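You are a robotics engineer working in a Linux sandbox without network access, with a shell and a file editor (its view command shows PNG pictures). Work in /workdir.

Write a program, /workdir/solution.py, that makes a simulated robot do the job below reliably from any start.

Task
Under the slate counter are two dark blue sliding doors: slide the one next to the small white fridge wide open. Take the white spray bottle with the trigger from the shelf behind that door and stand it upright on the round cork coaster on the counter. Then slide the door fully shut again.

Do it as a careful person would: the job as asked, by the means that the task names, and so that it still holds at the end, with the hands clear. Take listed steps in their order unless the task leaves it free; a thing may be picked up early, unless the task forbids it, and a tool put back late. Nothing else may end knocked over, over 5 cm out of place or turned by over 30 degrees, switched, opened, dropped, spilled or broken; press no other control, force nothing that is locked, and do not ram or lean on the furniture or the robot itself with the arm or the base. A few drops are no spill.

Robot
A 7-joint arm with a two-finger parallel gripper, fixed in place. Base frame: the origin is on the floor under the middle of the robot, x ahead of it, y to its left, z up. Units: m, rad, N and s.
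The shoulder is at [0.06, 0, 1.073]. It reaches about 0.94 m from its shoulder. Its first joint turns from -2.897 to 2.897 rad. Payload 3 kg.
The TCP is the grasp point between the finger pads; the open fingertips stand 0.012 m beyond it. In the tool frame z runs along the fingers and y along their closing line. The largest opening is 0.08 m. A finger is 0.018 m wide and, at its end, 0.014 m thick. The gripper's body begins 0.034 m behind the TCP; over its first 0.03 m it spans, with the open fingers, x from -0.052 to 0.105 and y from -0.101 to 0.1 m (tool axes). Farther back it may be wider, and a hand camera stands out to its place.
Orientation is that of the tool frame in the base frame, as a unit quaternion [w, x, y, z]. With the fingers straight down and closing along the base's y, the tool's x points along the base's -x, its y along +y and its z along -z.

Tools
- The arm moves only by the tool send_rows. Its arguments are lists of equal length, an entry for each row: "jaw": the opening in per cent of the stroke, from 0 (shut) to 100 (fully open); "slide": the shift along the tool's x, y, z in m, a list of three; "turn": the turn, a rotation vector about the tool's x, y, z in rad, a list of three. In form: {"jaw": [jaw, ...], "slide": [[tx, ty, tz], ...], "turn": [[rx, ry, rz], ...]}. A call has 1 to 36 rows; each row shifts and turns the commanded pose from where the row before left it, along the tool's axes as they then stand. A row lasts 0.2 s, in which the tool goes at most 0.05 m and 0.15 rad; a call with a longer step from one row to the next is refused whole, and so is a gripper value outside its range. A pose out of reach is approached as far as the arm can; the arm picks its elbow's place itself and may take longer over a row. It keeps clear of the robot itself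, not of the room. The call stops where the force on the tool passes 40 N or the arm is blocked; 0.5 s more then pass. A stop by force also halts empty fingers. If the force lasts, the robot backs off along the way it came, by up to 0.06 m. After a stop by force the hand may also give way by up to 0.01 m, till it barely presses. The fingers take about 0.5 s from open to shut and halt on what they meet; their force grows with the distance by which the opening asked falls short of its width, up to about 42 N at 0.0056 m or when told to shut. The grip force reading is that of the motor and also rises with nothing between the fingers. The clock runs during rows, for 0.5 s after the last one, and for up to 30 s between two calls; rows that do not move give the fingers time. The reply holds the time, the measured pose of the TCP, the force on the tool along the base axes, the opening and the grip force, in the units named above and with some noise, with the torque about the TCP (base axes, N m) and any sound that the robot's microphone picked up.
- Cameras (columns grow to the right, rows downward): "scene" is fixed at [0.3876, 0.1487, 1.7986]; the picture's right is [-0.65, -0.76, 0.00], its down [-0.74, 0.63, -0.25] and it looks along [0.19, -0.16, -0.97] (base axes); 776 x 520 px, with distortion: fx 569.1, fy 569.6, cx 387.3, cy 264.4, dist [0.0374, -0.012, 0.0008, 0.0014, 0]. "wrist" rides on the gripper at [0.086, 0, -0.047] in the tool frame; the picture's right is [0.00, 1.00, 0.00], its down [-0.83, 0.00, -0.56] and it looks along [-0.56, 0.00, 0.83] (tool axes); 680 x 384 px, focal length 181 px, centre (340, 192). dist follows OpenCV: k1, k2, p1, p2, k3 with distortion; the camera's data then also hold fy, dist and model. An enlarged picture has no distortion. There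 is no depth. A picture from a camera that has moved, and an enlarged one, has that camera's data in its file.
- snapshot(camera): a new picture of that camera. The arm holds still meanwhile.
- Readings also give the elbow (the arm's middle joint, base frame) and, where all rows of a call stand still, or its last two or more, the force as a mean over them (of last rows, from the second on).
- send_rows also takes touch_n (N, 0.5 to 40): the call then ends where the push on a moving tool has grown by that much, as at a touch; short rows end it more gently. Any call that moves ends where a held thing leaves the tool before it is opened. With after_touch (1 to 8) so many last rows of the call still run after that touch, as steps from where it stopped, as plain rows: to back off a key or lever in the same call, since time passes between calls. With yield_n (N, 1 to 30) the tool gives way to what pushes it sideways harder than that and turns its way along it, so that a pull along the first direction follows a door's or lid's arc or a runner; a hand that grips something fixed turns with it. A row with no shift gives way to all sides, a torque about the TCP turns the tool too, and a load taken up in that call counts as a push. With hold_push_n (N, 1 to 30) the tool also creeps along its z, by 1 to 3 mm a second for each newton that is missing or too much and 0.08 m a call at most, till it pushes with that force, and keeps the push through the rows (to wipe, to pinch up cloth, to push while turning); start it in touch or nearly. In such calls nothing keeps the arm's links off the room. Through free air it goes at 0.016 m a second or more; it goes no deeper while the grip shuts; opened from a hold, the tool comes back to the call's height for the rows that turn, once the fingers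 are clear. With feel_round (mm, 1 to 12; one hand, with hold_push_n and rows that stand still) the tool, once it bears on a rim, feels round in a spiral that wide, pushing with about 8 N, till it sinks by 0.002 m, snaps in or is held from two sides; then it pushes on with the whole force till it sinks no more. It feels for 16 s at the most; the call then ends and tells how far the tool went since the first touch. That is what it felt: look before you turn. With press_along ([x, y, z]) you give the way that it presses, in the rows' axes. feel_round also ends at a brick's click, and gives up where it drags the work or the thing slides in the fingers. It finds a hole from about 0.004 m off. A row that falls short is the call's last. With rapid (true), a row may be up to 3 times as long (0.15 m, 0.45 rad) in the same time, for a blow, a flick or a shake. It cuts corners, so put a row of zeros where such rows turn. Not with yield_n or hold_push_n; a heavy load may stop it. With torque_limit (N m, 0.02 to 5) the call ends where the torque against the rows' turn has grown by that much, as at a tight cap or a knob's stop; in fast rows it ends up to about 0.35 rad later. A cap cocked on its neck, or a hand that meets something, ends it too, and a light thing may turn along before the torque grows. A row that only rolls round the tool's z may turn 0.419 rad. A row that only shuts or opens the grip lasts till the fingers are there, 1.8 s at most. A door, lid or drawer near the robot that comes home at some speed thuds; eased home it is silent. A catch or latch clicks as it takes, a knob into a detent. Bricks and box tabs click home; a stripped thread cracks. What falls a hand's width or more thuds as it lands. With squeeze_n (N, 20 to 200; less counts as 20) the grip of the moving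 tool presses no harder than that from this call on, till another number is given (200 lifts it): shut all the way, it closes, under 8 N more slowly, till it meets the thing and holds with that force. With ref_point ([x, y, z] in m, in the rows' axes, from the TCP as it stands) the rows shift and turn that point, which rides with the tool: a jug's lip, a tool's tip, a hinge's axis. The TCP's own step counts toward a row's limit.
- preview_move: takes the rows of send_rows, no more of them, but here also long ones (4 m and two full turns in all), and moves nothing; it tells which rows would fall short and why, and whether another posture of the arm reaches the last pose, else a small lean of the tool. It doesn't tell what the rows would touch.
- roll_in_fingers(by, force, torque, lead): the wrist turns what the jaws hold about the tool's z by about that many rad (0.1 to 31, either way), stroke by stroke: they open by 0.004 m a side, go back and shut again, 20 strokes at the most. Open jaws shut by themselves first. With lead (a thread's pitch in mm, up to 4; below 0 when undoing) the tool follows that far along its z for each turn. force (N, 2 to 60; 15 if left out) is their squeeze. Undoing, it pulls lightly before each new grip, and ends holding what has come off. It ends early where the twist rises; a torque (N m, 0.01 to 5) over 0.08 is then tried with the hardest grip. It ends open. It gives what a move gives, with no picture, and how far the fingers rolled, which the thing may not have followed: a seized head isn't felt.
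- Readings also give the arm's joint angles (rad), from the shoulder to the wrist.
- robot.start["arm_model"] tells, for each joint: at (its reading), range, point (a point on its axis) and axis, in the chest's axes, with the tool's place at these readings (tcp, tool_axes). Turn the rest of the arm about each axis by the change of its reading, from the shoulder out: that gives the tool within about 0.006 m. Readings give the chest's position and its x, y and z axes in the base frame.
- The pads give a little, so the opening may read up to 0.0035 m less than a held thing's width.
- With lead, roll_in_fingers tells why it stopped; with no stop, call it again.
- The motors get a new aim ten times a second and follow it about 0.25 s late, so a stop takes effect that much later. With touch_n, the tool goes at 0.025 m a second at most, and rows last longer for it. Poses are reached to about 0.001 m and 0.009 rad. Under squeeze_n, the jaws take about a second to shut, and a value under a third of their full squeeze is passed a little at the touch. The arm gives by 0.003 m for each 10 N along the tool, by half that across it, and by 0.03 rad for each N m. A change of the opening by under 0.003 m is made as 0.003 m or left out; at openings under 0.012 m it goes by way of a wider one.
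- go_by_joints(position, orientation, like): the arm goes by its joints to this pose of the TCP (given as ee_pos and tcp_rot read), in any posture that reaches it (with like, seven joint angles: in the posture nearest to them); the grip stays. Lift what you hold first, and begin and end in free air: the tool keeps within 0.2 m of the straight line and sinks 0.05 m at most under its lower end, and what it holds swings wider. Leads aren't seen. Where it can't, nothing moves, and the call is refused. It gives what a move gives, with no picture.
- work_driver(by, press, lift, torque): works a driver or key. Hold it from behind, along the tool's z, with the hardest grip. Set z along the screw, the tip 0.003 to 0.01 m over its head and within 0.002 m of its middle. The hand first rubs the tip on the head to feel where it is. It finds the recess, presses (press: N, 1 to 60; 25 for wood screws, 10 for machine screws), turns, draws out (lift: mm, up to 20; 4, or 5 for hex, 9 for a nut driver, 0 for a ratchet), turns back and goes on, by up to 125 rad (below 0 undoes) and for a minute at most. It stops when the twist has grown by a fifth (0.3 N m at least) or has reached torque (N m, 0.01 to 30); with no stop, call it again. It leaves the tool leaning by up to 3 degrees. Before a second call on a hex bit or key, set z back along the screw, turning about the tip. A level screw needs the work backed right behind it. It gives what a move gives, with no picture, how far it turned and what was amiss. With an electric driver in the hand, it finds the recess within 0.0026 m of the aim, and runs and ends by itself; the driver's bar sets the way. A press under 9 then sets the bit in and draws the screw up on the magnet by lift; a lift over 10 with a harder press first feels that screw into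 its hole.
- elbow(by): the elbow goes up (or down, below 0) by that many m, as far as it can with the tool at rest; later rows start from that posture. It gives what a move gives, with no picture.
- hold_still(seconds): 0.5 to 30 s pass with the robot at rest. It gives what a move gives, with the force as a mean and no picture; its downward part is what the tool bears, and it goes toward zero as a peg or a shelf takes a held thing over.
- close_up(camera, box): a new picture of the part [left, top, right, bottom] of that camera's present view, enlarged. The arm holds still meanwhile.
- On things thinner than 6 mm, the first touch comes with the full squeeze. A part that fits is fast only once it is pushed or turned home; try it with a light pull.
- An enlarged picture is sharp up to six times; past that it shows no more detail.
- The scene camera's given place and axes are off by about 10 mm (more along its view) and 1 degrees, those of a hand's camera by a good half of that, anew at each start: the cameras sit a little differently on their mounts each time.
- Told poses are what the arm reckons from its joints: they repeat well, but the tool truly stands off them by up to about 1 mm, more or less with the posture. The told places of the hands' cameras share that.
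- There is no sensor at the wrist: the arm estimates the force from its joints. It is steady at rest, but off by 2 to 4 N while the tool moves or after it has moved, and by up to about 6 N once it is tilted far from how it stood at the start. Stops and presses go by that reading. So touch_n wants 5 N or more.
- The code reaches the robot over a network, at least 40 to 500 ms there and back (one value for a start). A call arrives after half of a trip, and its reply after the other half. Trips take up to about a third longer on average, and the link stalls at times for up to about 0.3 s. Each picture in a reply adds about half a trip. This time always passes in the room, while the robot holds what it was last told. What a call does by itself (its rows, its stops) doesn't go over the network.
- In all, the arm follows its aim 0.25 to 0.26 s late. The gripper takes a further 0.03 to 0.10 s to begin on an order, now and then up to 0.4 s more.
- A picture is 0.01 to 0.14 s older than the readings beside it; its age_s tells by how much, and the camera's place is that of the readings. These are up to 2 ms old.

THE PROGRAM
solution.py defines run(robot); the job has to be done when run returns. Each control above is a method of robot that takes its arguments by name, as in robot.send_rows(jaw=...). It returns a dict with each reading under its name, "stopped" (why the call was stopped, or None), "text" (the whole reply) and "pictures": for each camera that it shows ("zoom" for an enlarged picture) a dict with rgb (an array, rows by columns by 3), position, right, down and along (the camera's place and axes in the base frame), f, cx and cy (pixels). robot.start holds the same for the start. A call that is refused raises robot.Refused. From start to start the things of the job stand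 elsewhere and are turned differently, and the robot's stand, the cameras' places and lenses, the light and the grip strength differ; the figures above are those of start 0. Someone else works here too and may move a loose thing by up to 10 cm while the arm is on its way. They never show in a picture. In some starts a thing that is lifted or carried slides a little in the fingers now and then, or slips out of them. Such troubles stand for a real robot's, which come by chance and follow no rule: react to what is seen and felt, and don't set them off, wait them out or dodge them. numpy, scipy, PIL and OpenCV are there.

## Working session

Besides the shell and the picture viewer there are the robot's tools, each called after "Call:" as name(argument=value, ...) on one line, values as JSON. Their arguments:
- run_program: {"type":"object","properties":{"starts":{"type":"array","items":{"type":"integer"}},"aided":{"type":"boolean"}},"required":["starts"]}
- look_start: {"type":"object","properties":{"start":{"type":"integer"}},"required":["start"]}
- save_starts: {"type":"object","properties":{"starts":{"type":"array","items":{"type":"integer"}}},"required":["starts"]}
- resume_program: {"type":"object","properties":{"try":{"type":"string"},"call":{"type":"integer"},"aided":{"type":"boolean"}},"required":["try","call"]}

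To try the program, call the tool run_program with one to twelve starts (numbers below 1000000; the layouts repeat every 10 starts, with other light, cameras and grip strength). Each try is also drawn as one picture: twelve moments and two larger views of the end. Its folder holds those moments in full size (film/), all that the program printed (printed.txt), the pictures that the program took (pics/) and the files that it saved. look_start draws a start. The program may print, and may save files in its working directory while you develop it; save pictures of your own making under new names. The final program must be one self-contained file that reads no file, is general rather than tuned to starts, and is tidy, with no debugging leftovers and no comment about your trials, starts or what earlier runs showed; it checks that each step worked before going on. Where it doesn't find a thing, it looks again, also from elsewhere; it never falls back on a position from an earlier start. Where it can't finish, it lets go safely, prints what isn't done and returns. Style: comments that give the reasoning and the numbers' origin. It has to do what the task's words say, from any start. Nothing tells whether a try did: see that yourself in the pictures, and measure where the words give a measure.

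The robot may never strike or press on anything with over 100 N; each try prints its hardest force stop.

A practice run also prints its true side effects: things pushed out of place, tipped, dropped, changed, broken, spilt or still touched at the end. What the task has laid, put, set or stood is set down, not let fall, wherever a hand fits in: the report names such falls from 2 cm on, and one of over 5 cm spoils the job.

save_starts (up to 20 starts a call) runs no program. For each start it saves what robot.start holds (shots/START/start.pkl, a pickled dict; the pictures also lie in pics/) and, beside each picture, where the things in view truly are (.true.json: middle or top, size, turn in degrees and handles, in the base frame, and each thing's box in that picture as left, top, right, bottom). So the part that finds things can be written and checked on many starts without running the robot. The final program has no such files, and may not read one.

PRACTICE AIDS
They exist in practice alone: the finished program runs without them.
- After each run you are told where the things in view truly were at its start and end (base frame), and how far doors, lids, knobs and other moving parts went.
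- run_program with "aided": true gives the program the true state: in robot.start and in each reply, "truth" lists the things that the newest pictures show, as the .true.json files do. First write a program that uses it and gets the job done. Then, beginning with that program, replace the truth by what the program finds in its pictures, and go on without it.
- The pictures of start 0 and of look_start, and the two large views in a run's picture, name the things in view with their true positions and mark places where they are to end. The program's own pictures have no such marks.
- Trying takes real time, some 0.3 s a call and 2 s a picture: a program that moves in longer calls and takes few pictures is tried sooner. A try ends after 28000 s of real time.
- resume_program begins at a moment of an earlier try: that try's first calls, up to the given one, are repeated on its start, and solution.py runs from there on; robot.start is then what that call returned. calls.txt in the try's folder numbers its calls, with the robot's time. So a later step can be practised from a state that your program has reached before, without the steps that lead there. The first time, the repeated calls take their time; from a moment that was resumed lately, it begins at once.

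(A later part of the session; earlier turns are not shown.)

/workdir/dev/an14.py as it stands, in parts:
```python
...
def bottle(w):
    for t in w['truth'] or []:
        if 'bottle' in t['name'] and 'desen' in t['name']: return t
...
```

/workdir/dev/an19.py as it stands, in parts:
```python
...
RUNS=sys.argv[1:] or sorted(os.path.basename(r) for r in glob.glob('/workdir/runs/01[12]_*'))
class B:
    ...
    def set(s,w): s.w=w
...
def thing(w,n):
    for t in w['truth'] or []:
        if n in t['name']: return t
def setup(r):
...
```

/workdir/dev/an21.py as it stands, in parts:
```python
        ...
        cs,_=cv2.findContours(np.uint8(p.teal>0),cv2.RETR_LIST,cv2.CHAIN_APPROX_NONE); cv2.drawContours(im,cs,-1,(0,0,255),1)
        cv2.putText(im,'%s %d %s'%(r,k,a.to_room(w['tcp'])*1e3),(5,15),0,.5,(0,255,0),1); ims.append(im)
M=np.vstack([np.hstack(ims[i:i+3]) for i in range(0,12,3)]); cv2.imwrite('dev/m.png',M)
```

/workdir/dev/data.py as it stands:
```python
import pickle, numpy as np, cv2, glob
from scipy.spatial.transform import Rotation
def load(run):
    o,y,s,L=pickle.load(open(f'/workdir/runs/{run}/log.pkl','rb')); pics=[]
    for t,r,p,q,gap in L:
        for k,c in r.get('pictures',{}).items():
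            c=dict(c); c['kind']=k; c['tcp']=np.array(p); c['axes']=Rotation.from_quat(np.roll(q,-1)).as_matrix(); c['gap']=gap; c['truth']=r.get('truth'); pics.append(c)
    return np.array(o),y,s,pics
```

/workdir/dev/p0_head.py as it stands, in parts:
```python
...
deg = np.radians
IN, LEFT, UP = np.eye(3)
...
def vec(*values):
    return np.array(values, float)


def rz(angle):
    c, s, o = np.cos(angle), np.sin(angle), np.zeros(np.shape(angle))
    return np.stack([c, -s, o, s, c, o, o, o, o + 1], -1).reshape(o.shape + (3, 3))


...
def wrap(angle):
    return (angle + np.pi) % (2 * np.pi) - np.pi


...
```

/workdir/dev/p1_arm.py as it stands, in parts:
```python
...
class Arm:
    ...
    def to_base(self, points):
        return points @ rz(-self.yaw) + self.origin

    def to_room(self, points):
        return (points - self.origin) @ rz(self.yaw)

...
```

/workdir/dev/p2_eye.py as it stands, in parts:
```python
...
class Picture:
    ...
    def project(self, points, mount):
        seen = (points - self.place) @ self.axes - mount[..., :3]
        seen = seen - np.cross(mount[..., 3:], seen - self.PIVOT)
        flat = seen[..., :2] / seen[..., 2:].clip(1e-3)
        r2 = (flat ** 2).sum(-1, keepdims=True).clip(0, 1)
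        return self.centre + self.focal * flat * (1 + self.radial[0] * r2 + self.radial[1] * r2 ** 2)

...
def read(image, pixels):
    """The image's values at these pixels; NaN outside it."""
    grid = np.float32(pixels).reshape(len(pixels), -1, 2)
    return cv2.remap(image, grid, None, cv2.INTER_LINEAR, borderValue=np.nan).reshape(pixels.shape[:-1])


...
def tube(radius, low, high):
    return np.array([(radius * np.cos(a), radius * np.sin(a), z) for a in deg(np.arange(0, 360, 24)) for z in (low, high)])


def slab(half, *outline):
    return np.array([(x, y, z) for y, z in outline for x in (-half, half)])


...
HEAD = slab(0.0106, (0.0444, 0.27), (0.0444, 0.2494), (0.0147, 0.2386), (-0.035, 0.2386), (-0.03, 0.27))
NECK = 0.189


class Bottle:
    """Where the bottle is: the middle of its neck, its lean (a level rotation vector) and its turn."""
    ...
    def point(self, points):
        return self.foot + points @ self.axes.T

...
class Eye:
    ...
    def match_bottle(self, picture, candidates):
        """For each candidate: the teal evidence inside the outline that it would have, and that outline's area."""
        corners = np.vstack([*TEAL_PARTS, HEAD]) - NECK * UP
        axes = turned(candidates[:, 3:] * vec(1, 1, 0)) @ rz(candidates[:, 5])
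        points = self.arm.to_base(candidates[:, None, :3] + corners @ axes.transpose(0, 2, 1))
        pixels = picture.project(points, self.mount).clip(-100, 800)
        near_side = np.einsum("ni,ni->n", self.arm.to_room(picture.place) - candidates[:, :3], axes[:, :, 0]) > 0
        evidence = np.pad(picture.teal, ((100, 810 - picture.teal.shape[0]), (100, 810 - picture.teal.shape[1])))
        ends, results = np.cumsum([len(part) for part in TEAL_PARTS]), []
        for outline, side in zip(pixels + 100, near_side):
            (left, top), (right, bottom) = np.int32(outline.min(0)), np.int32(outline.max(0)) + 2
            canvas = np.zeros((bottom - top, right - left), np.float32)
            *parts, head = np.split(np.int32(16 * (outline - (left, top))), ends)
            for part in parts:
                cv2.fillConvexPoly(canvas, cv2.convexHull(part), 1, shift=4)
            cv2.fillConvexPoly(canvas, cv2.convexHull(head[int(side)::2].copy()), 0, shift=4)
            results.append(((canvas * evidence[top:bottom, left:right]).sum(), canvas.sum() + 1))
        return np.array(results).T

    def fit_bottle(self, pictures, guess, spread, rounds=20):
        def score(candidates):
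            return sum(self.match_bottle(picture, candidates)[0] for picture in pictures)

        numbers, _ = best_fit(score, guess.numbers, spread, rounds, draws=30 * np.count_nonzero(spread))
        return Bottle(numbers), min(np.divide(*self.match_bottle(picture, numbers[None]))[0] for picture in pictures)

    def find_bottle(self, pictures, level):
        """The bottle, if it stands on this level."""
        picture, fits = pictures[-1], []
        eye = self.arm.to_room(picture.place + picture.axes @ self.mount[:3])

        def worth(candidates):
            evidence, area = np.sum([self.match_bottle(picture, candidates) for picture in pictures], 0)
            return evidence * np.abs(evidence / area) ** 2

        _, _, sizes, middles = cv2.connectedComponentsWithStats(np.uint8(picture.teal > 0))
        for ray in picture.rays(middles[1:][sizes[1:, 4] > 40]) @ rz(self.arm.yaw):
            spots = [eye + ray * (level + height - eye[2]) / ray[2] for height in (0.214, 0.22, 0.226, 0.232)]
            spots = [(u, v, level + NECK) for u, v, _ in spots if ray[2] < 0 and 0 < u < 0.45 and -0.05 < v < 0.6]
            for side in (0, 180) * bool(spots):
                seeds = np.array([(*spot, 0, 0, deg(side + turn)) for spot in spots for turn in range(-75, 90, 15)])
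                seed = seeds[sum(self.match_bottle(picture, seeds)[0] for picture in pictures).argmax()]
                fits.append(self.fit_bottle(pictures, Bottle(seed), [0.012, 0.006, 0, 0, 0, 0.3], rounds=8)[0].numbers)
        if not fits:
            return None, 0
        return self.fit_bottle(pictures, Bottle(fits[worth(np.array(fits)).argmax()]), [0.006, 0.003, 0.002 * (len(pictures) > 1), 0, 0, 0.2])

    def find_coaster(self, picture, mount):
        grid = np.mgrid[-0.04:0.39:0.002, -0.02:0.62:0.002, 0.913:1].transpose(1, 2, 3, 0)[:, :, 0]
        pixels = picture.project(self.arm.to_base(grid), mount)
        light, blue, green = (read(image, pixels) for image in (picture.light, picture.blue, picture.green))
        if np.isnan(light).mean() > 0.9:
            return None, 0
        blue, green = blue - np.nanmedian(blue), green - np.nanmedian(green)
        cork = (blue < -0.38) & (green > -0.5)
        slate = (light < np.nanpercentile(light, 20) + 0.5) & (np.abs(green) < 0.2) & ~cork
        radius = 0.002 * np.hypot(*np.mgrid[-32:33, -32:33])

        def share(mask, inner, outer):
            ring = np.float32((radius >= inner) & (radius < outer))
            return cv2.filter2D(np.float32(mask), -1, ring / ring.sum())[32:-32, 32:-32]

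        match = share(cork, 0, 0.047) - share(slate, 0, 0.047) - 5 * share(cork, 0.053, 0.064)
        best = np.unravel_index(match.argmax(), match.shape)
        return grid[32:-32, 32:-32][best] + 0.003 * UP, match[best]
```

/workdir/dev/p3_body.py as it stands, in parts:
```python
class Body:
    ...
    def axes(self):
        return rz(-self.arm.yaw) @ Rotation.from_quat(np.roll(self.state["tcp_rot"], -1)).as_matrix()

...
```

View /workdir/dev/m.png

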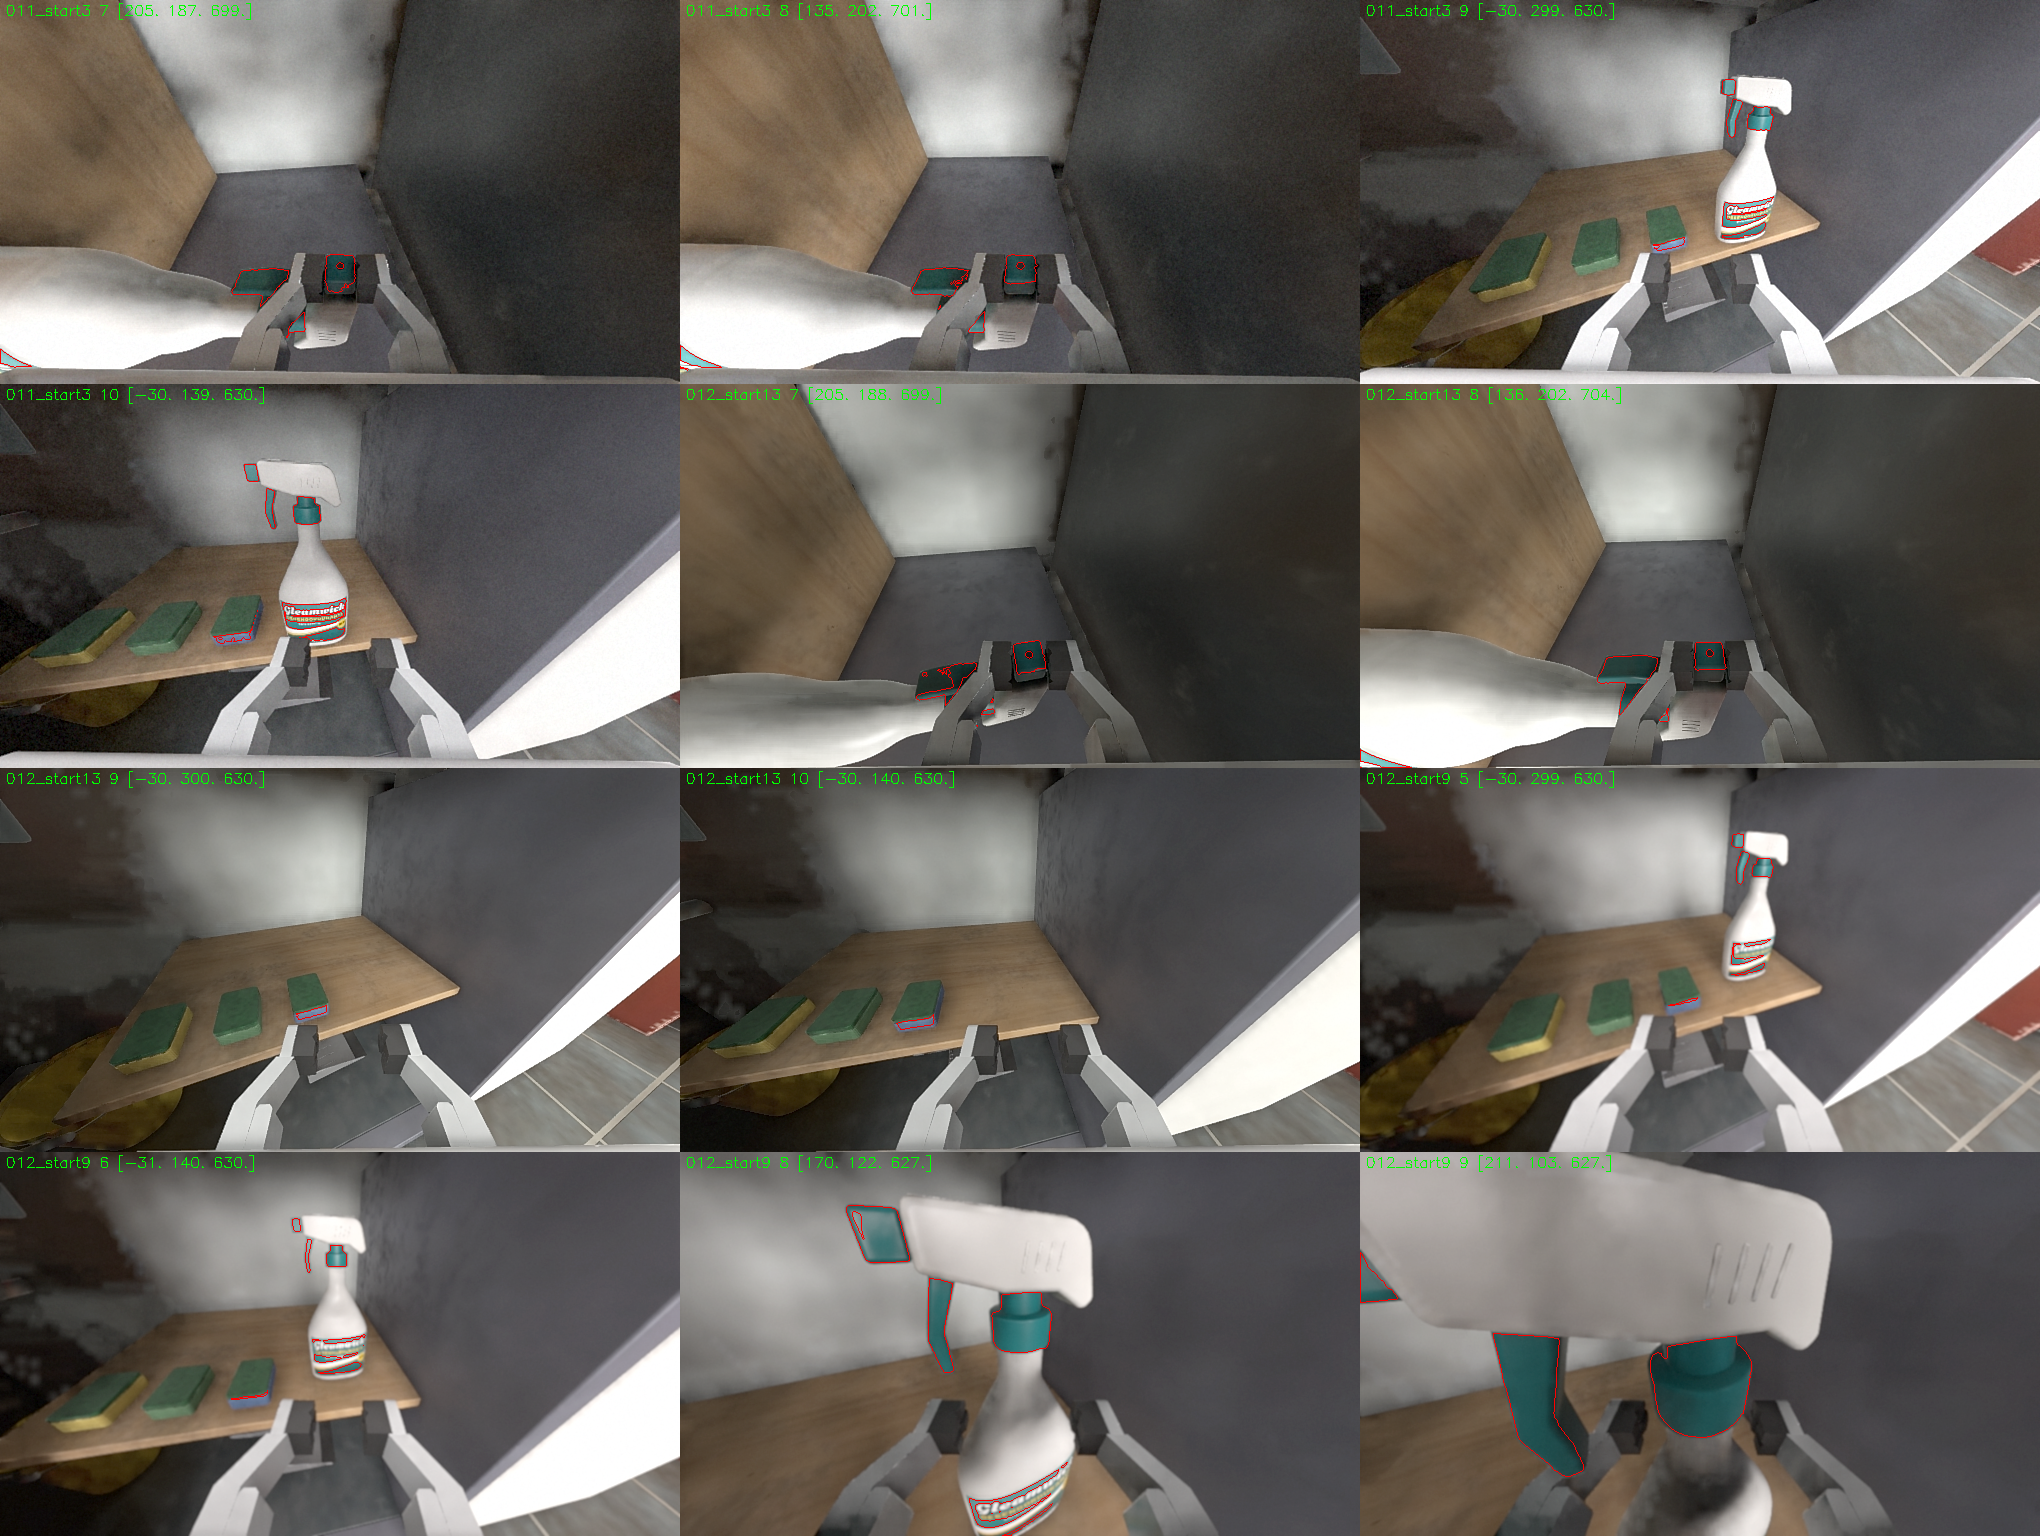

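```bash
cd /workdir; python - <<'EOF'
s=open('dev/p2_eye.py').read()
s=s.replace('''            results.append(((canvas * evidence[top:bottom, left:right]).sum(), canvas.sum() + 1))
''','''            inside = canvas * evidence[top:bottom, left:right]
            results.append((inside.sum(), np.count_nonzero(inside) + 10))
''')
s=s.replace('''        return Bottle(numbers), min(np.divide(*self.match_bottle(picture, numbers[None]))[0] for picture in pictures)
''','''        return Bottle(numbers), [np.divide(*self.match_bottle(picture, numbers[None]))[0] for picture in pictures]
''')
s=s.replace('''            return None, 0
        return self.fit_bottle''','''            return None, [0]
        return self.fit_bottle''')
s=s.replace('''    def find_coaster(self, picture, mount):
''','''    def find_coaster(self, picture, mount, bottle=None):
''')
s=s.replace('''        light, blue, green = (read(image, pixels) for image in (picture.light, picture.blue, picture.green))
        if np.isnan''','''        hidden = np.zeros_like(picture.light)
        if bottle:
            outline = picture.project(self.arm.to_base(bottle.point(BODY)), mount)
            cv2.fillConvexPoly(hidden, cv2.convexHull(np.int32(outline.clip(-2000, 2000))), np.nan)
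        light, blue, green = (read(image + hidden, pixels) for image in (picture.light, picture.blue, picture.green))
        if np.isnan''')
s=s.replace('''NECK = 0.189
''','''BODY = np.vstack([tube(1, 0, 0.1) * vec(0.032, 0.056, 1), tube(0.016, 0.18, 0.22)])
NECK = 0.189
NOZZLE = vec(0, 0.057, 0.26)
''')
open('dev/p2_eye.py','w').write(s)
EOF
cat > dev/an22.py <<'EOF'
exec(open('/workdir/dev/an19.py').read().split("if __name__")[0])
def nerr(a,bt,t):
    turn=deg(t['yaw']+90)-a.yaw; foot=a.to_room(np.array(t['centre']))-rz(turn)@vec(0,.0025,.135)
    return 'noz%s neck%s t%.0f'%((bt.point(NOZZLE)-foot-rz(turn)@NOZZLE)*1e3,(bt.neck-foot-NECK*UP)*1e3,np.degrees(wrap(bt.turn-turn)))
Q=lambda q:'/'.join('%.2f'%x for x in q)
for r in RUNS:
    o,y,s,P,b,e,a=setup(r); W=[p for p in P if p['kind']=='wrist']
    S=[w for w in W if abs(a.to_room(w['tcp'])[0]+0.03)<0.004 and w['tcp'][2]>0.62]
    if len(S)<2: continue
    V=[Picture(w) for w in S[:2]]
    bt,q=e.find_bottle(V,0.44); print('==',r,Q(q),nerr(a,bt,thing(S[1],'desen')))
    i0=[i for i,w in enumerate(W) if w is S[1]][0]
    for w in W[i0+1:i0+3]:
        t=thing(w,'desen'); pl=a.to_room(w['tcp'])
        if np.linalg.norm(pl-bt.neck)<0.03: continue
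        b1,q1=e.fit_bottle([Picture(w)],bt,[.004,.003,.002,0,0,.1]); b2,q2=e.fit_bottle(V+[Picture(w)],bt,[.004,.003,.002,0,0,.1])
        print('   %d'%(np.linalg.norm(pl-bt.neck)*1e3),Q(q1),nerr(a,b1,t),' JOINT',Q(q2),nerr(a,b2,t))
    if len(S)>3:
        print('   again',Q(e.find_bottle([Picture(w) for w in S[2:4]],0.44)[1]),'mixed',Q(e.find_bottle([Picture(w) for w in S[1:3]],0.44)[1]))
    c=a.to_room(np.array([t for t in json.load(open('/workdir/shots/%s/pics/000_scene.true.json'%r.split('start')[1]))['things'] if 'coaster' in t['name']][0]['centre']))
    F=[w for w in W if w['tcp'][2]>1 and w['gap']>0.07 and a.to_room(w['tcp'])[0]>-0.1 and thing(w,'desen')]
    for w in F[:1]:
        bt,q=e.find_bottle([Picture(w)],0.916); x,qq=e.find_coaster(Picture(w),e.mount,bt); print('   coaster %.2f'%qq,(x-c)*1e3, Q(q))
EOF
(python dev/an22.py 011_start0 011_start3 012_start1 012_start10 012_start13 012_start16 012_start2 > /tmp/a1 &  python dev/an22.py 012_start22 012_start4 012_start5 012_start6 012_start7 012_start8 012_start9 > /tmp/a2; wait); cat /tmp/a1 /tmp/a2 | sed 's/\. / /g; s/\.\]/]/g; s/  */ /g'
```

```text
== 011_start0 0.79/0.74 noz[-2 -0 -0] neck[-1 -0 -0] t1
 183 0.88 noz[ 6 -2 -0] neck[ 1 -2 -0] t-5 JOINT 0.79/0.75/0.80 noz[ 0 -1 -0] neck[-0 -1 -0] t-0
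 44 0.93 noz[ 1 -1 -0] neck[ 1 -1 -0] t-0 JOINT 0.78/0.76/0.93 noz[ 1 -1 -1] neck[ 1 -1 -1] t-0
 coaster 0.15 [ 1 -1 3] 0.74
== 011_start3 0.76/0.69 noz[-3 -0 1] neck[-0 -0 1] t3
 111 0.66 noz[-2 1 -1] neck[ 9 2 -1] t11 JOINT 0.75/0.66/0.63 noz[ 2 -1 -0] neck[ 0 -1 -0] t-2
 95 0.26 noz[-3 -2 -1] neck[20 3 -1] t24 JOINT 0.43/0.53/0.22 noz[-1 -2 -1] neck[17 0 -1] t18
 again 0.82/0.76 mixed 0.12/0.79
 coaster 0.38 [ 0 -1 3] 0.84
== 012_start10 0.83/0.75 noz[-1 -1 1] neck[-1 -1 1] t-0
 182 0.87 noz[ 8 -2 0] neck[ 3 -1 0] t-6 JOINT 0.82/0.75/0.79 noz[ 1 -1 1] neck[-1 -1 1] t-2
 43 0.94 noz[ 0 -1 0] neck[ 1 -1 0] t0 JOINT 0.81/0.72/0.93 noz[-1 -1 0] neck[-0 -1 0] t0
 coaster 0.07 [1 1 3] 0.81
== 012_start13 0.77/0.73 noz[-2 -1 1] neck[ 1 -1 1] t3
 112 0.60 noz[ 3 -1 0] neck[ 2 -1 0] t-1 JOINT 0.74/0.74/0.59 noz[ 3 -1 1] neck[ 2 -1 1] t-1
 96 0.23 noz[-2 -3 0] neck[20 1 0] t22 JOINT 0.45/0.56/0.20 noz[ 0 -3 -0] neck[16 -1 -0] t17
 again 0.00 mixed 0.00
== 012_start16 0.58/0.46 noz[-1 -1 1] neck[ 0 -1 1] t1
 195 0.74 noz[15 -2 -2] neck[10 -2 -2] t-6 JOINT 0.59/0.47/0.61 noz[ 1 -1 0] neck[ 1 -1 0] t0
 60 0.87 noz[ 3 -2 -0] neck[ 2 -1 -0] t-1 JOINT 0.61/0.41/0.86 noz[ 3 -2 -0] neck[ 2 -2 -0] t-1
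 coaster 0.33 [ 1 -1 3] 0.74
== 012_start2 0.70/0.42 noz[-4 -1 1] neck[-1 -1 1] t3
 194 0.74 noz[14 -1 0] neck[10 -1 0] t-5 JOINT 0.67/0.43/0.62 noz[ 1 -1 1] neck[ 1 -1 1] t-0
 44 0.88 noz[ 2 -0 0] neck[ 1 -0 0] t-1 JOINT 0.60/0.42/0.86 noz[ 1 -0 0] neck[ 1 -0 0] t0
 coaster 0.18 [ 1 -2 3] 0.72
== 012_start22 0.73/0.59 noz[-4 -1 0] neck[ 0 -1 0] t4
 196 0.76 noz[ 6 -1 -1] neck[ 5 -1 -1] t-2 JOINT 0.73/0.59/0.70 noz[-1 -1 0] neck[ 0 -1 0] t1
 45 0.85 noz[ 2 -1 -0] neck[ 1 -1 -0] t-1 JOINT 0.74/0.57/0.85 noz[ 1 -1 -0] neck[ 1 -1 -0] t0
 coaster 0.00 [ 95 145 3] 0.00
== 012_start4 0.81/0.53 noz[-1 -1 1] neck[-3 -0 1] t-2
 195 0.74 noz[13 -3 0] neck[ 7 -2 0] t-7 JOINT 0.81/0.53/0.62 noz[ 0 -1 2] neck[-3 -1 2] t-3
 42 0.88 noz[ 1 -2 1] neck[-0 -2 1] t-1 JOINT 0.80/0.51/0.88 noz[ 1 -2 1] neck[-0 -2 1] t-1
 coaster 0.32 [-1 -1 3] 0.77
== 012_start5 0.83/0.80 noz[-1 1 1] neck[1 1 1] t2
 95 0.14 noz[ 3 -2 -2] neck[ 3 -2 -2] t-0 JOINT 0.80/0.79/0.09 noz[ 0 0 -1] neck[ 3 0 -1] t2
 90 -0.07 noz[ 11 -10 -2] neck[ 4 -9 -2] t-7 JOINT 0.80/0.67/-0.08 noz[ 2 -0 -1] neck[ 0 -0 -1] t-2
 again 0.00 mixed 0.00
== 012_start6 0.69/0.55 noz[-3 -3 2] neck[-0 -2 2] t3
 195 0.74 noz[ 8 -3 1] neck[ 5 -3 1] t-3 JOINT 0.70/0.55/0.65 noz[-2 -3 2] neck[-0 -3 2] t1
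 60 0.82 noz[ 2 -2 1] neck[ 1 -2 1] t-0 JOINT 0.60/0.54/0.81 noz[ 1 -2 1] neck[ 2 -2 1] t1
 coaster 0.17 [ 2 -5 3] 0.81
== 012_start7 0.84/0.81 noz[-1 -0 1] neck[-1 -0 1] t-0
 177 0.89 noz[ 8 -1 -0] neck[ 3 -1 -0] t-5 JOINT 0.84/0.81/0.81 noz[-1 -0 1] neck[-1 -0 1] t-1
 43 0.91 noz[ 1 -0 -0] neck[ 0 -0 -0] t-0 JOINT 0.82/0.81/0.90 noz[ 0 -0 0] neck[ 0 -0 0] t0
 coaster 0.20 [ 2 -1 3] 0.86
== 012_start8 0.79/0.55 noz[-5 -1 3] neck[-4 -1 3] t1
 200 0.78 noz[13 -1 -0] neck[ 7 -1 -0] t-6 JOINT 0.76/0.57/0.63 noz[-3 -1 2] neck[-2 -1 2] t2
 41 0.83 noz[ 3 -0 -1] neck[ 2 0 -1] t-1 JOINT 0.54/0.54/0.80 noz[ 2 -0 -0] neck[ 1 -0 -0] t-1
 coaster 0.16 [ 0 -2 3] 0.78
== 012_start9 0.78/0.45 noz[ 1 -1 -0] neck[-1 -1 -0] t-2
 210 0.84 noz[20 -6 -0] neck[ 8 -5 -0] t-12 JOINT 0.78/0.45/0.63 noz[ 3 -2 -0] neck[-0 -2 -0] t-4
 44 0.87 noz[ 3 -2 0] neck[ 0 -1 0] t-2 JOINT 0.75/0.45/0.87 noz[ 2 -2 0] neck[ 0 -2 0] t-2
 coaster 0.22 [ 1 -2 3] 0.74
```

```bash
cd /workdir; cat > dev/an23.py <<'EOF'
exec(open('/workdir/dev/an19.py').read().split("if __name__")[0])
FINGER=slab(0.0105,(0,0.012),(0.0145,0.012),(0,-0.005),(0.008,-0.04),(0.036,-0.04))
ims=[]
for r,ks in (('011_start3',(5,6)),('012_start5',(5,6)),('012_start9',(5,8,9,16))):
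    o,y,s,P,b,e,a=setup(r); W=[p for p in P if p['kind']=='wrist']
    for k in ks:
        w=W[k]; b.set(w); p=Picture(w); im=(255*(w['rgb']/255.)**0.7).astype(np.uint8)[:,:,::-1].copy()
        for side in (1,-1):
            pts=b.place+((FINGER+b.gap/2*LEFT)*vec(1,side,1))@b.axes.T
            cv2.polylines(im,[cv2.convexHull(np.int32(p.project(a.to_base(pts),e.mount)))],True,(0,255,0),1)
        cs,_=cv2.findContours(np.uint8(p.teal>0),cv2.RETR_LIST,cv2.CHAIN_APPROX_NONE); cv2.drawContours(im,cs,-1,(0,0,255),1)
        cv2.putText(im,'%s %d %s'%(r,k,a.to_room(w['tcp'])*1e3),(5,15),0,.5,(0,255,0),1); ims.append(im)
M=np.vstack([np.hstack(ims[i:i+2]) for i in range(0,8,2)]); cv2.imwrite('dev/m.png',M)
EOF
python dev/an23.py
```

```text
(no output)
```

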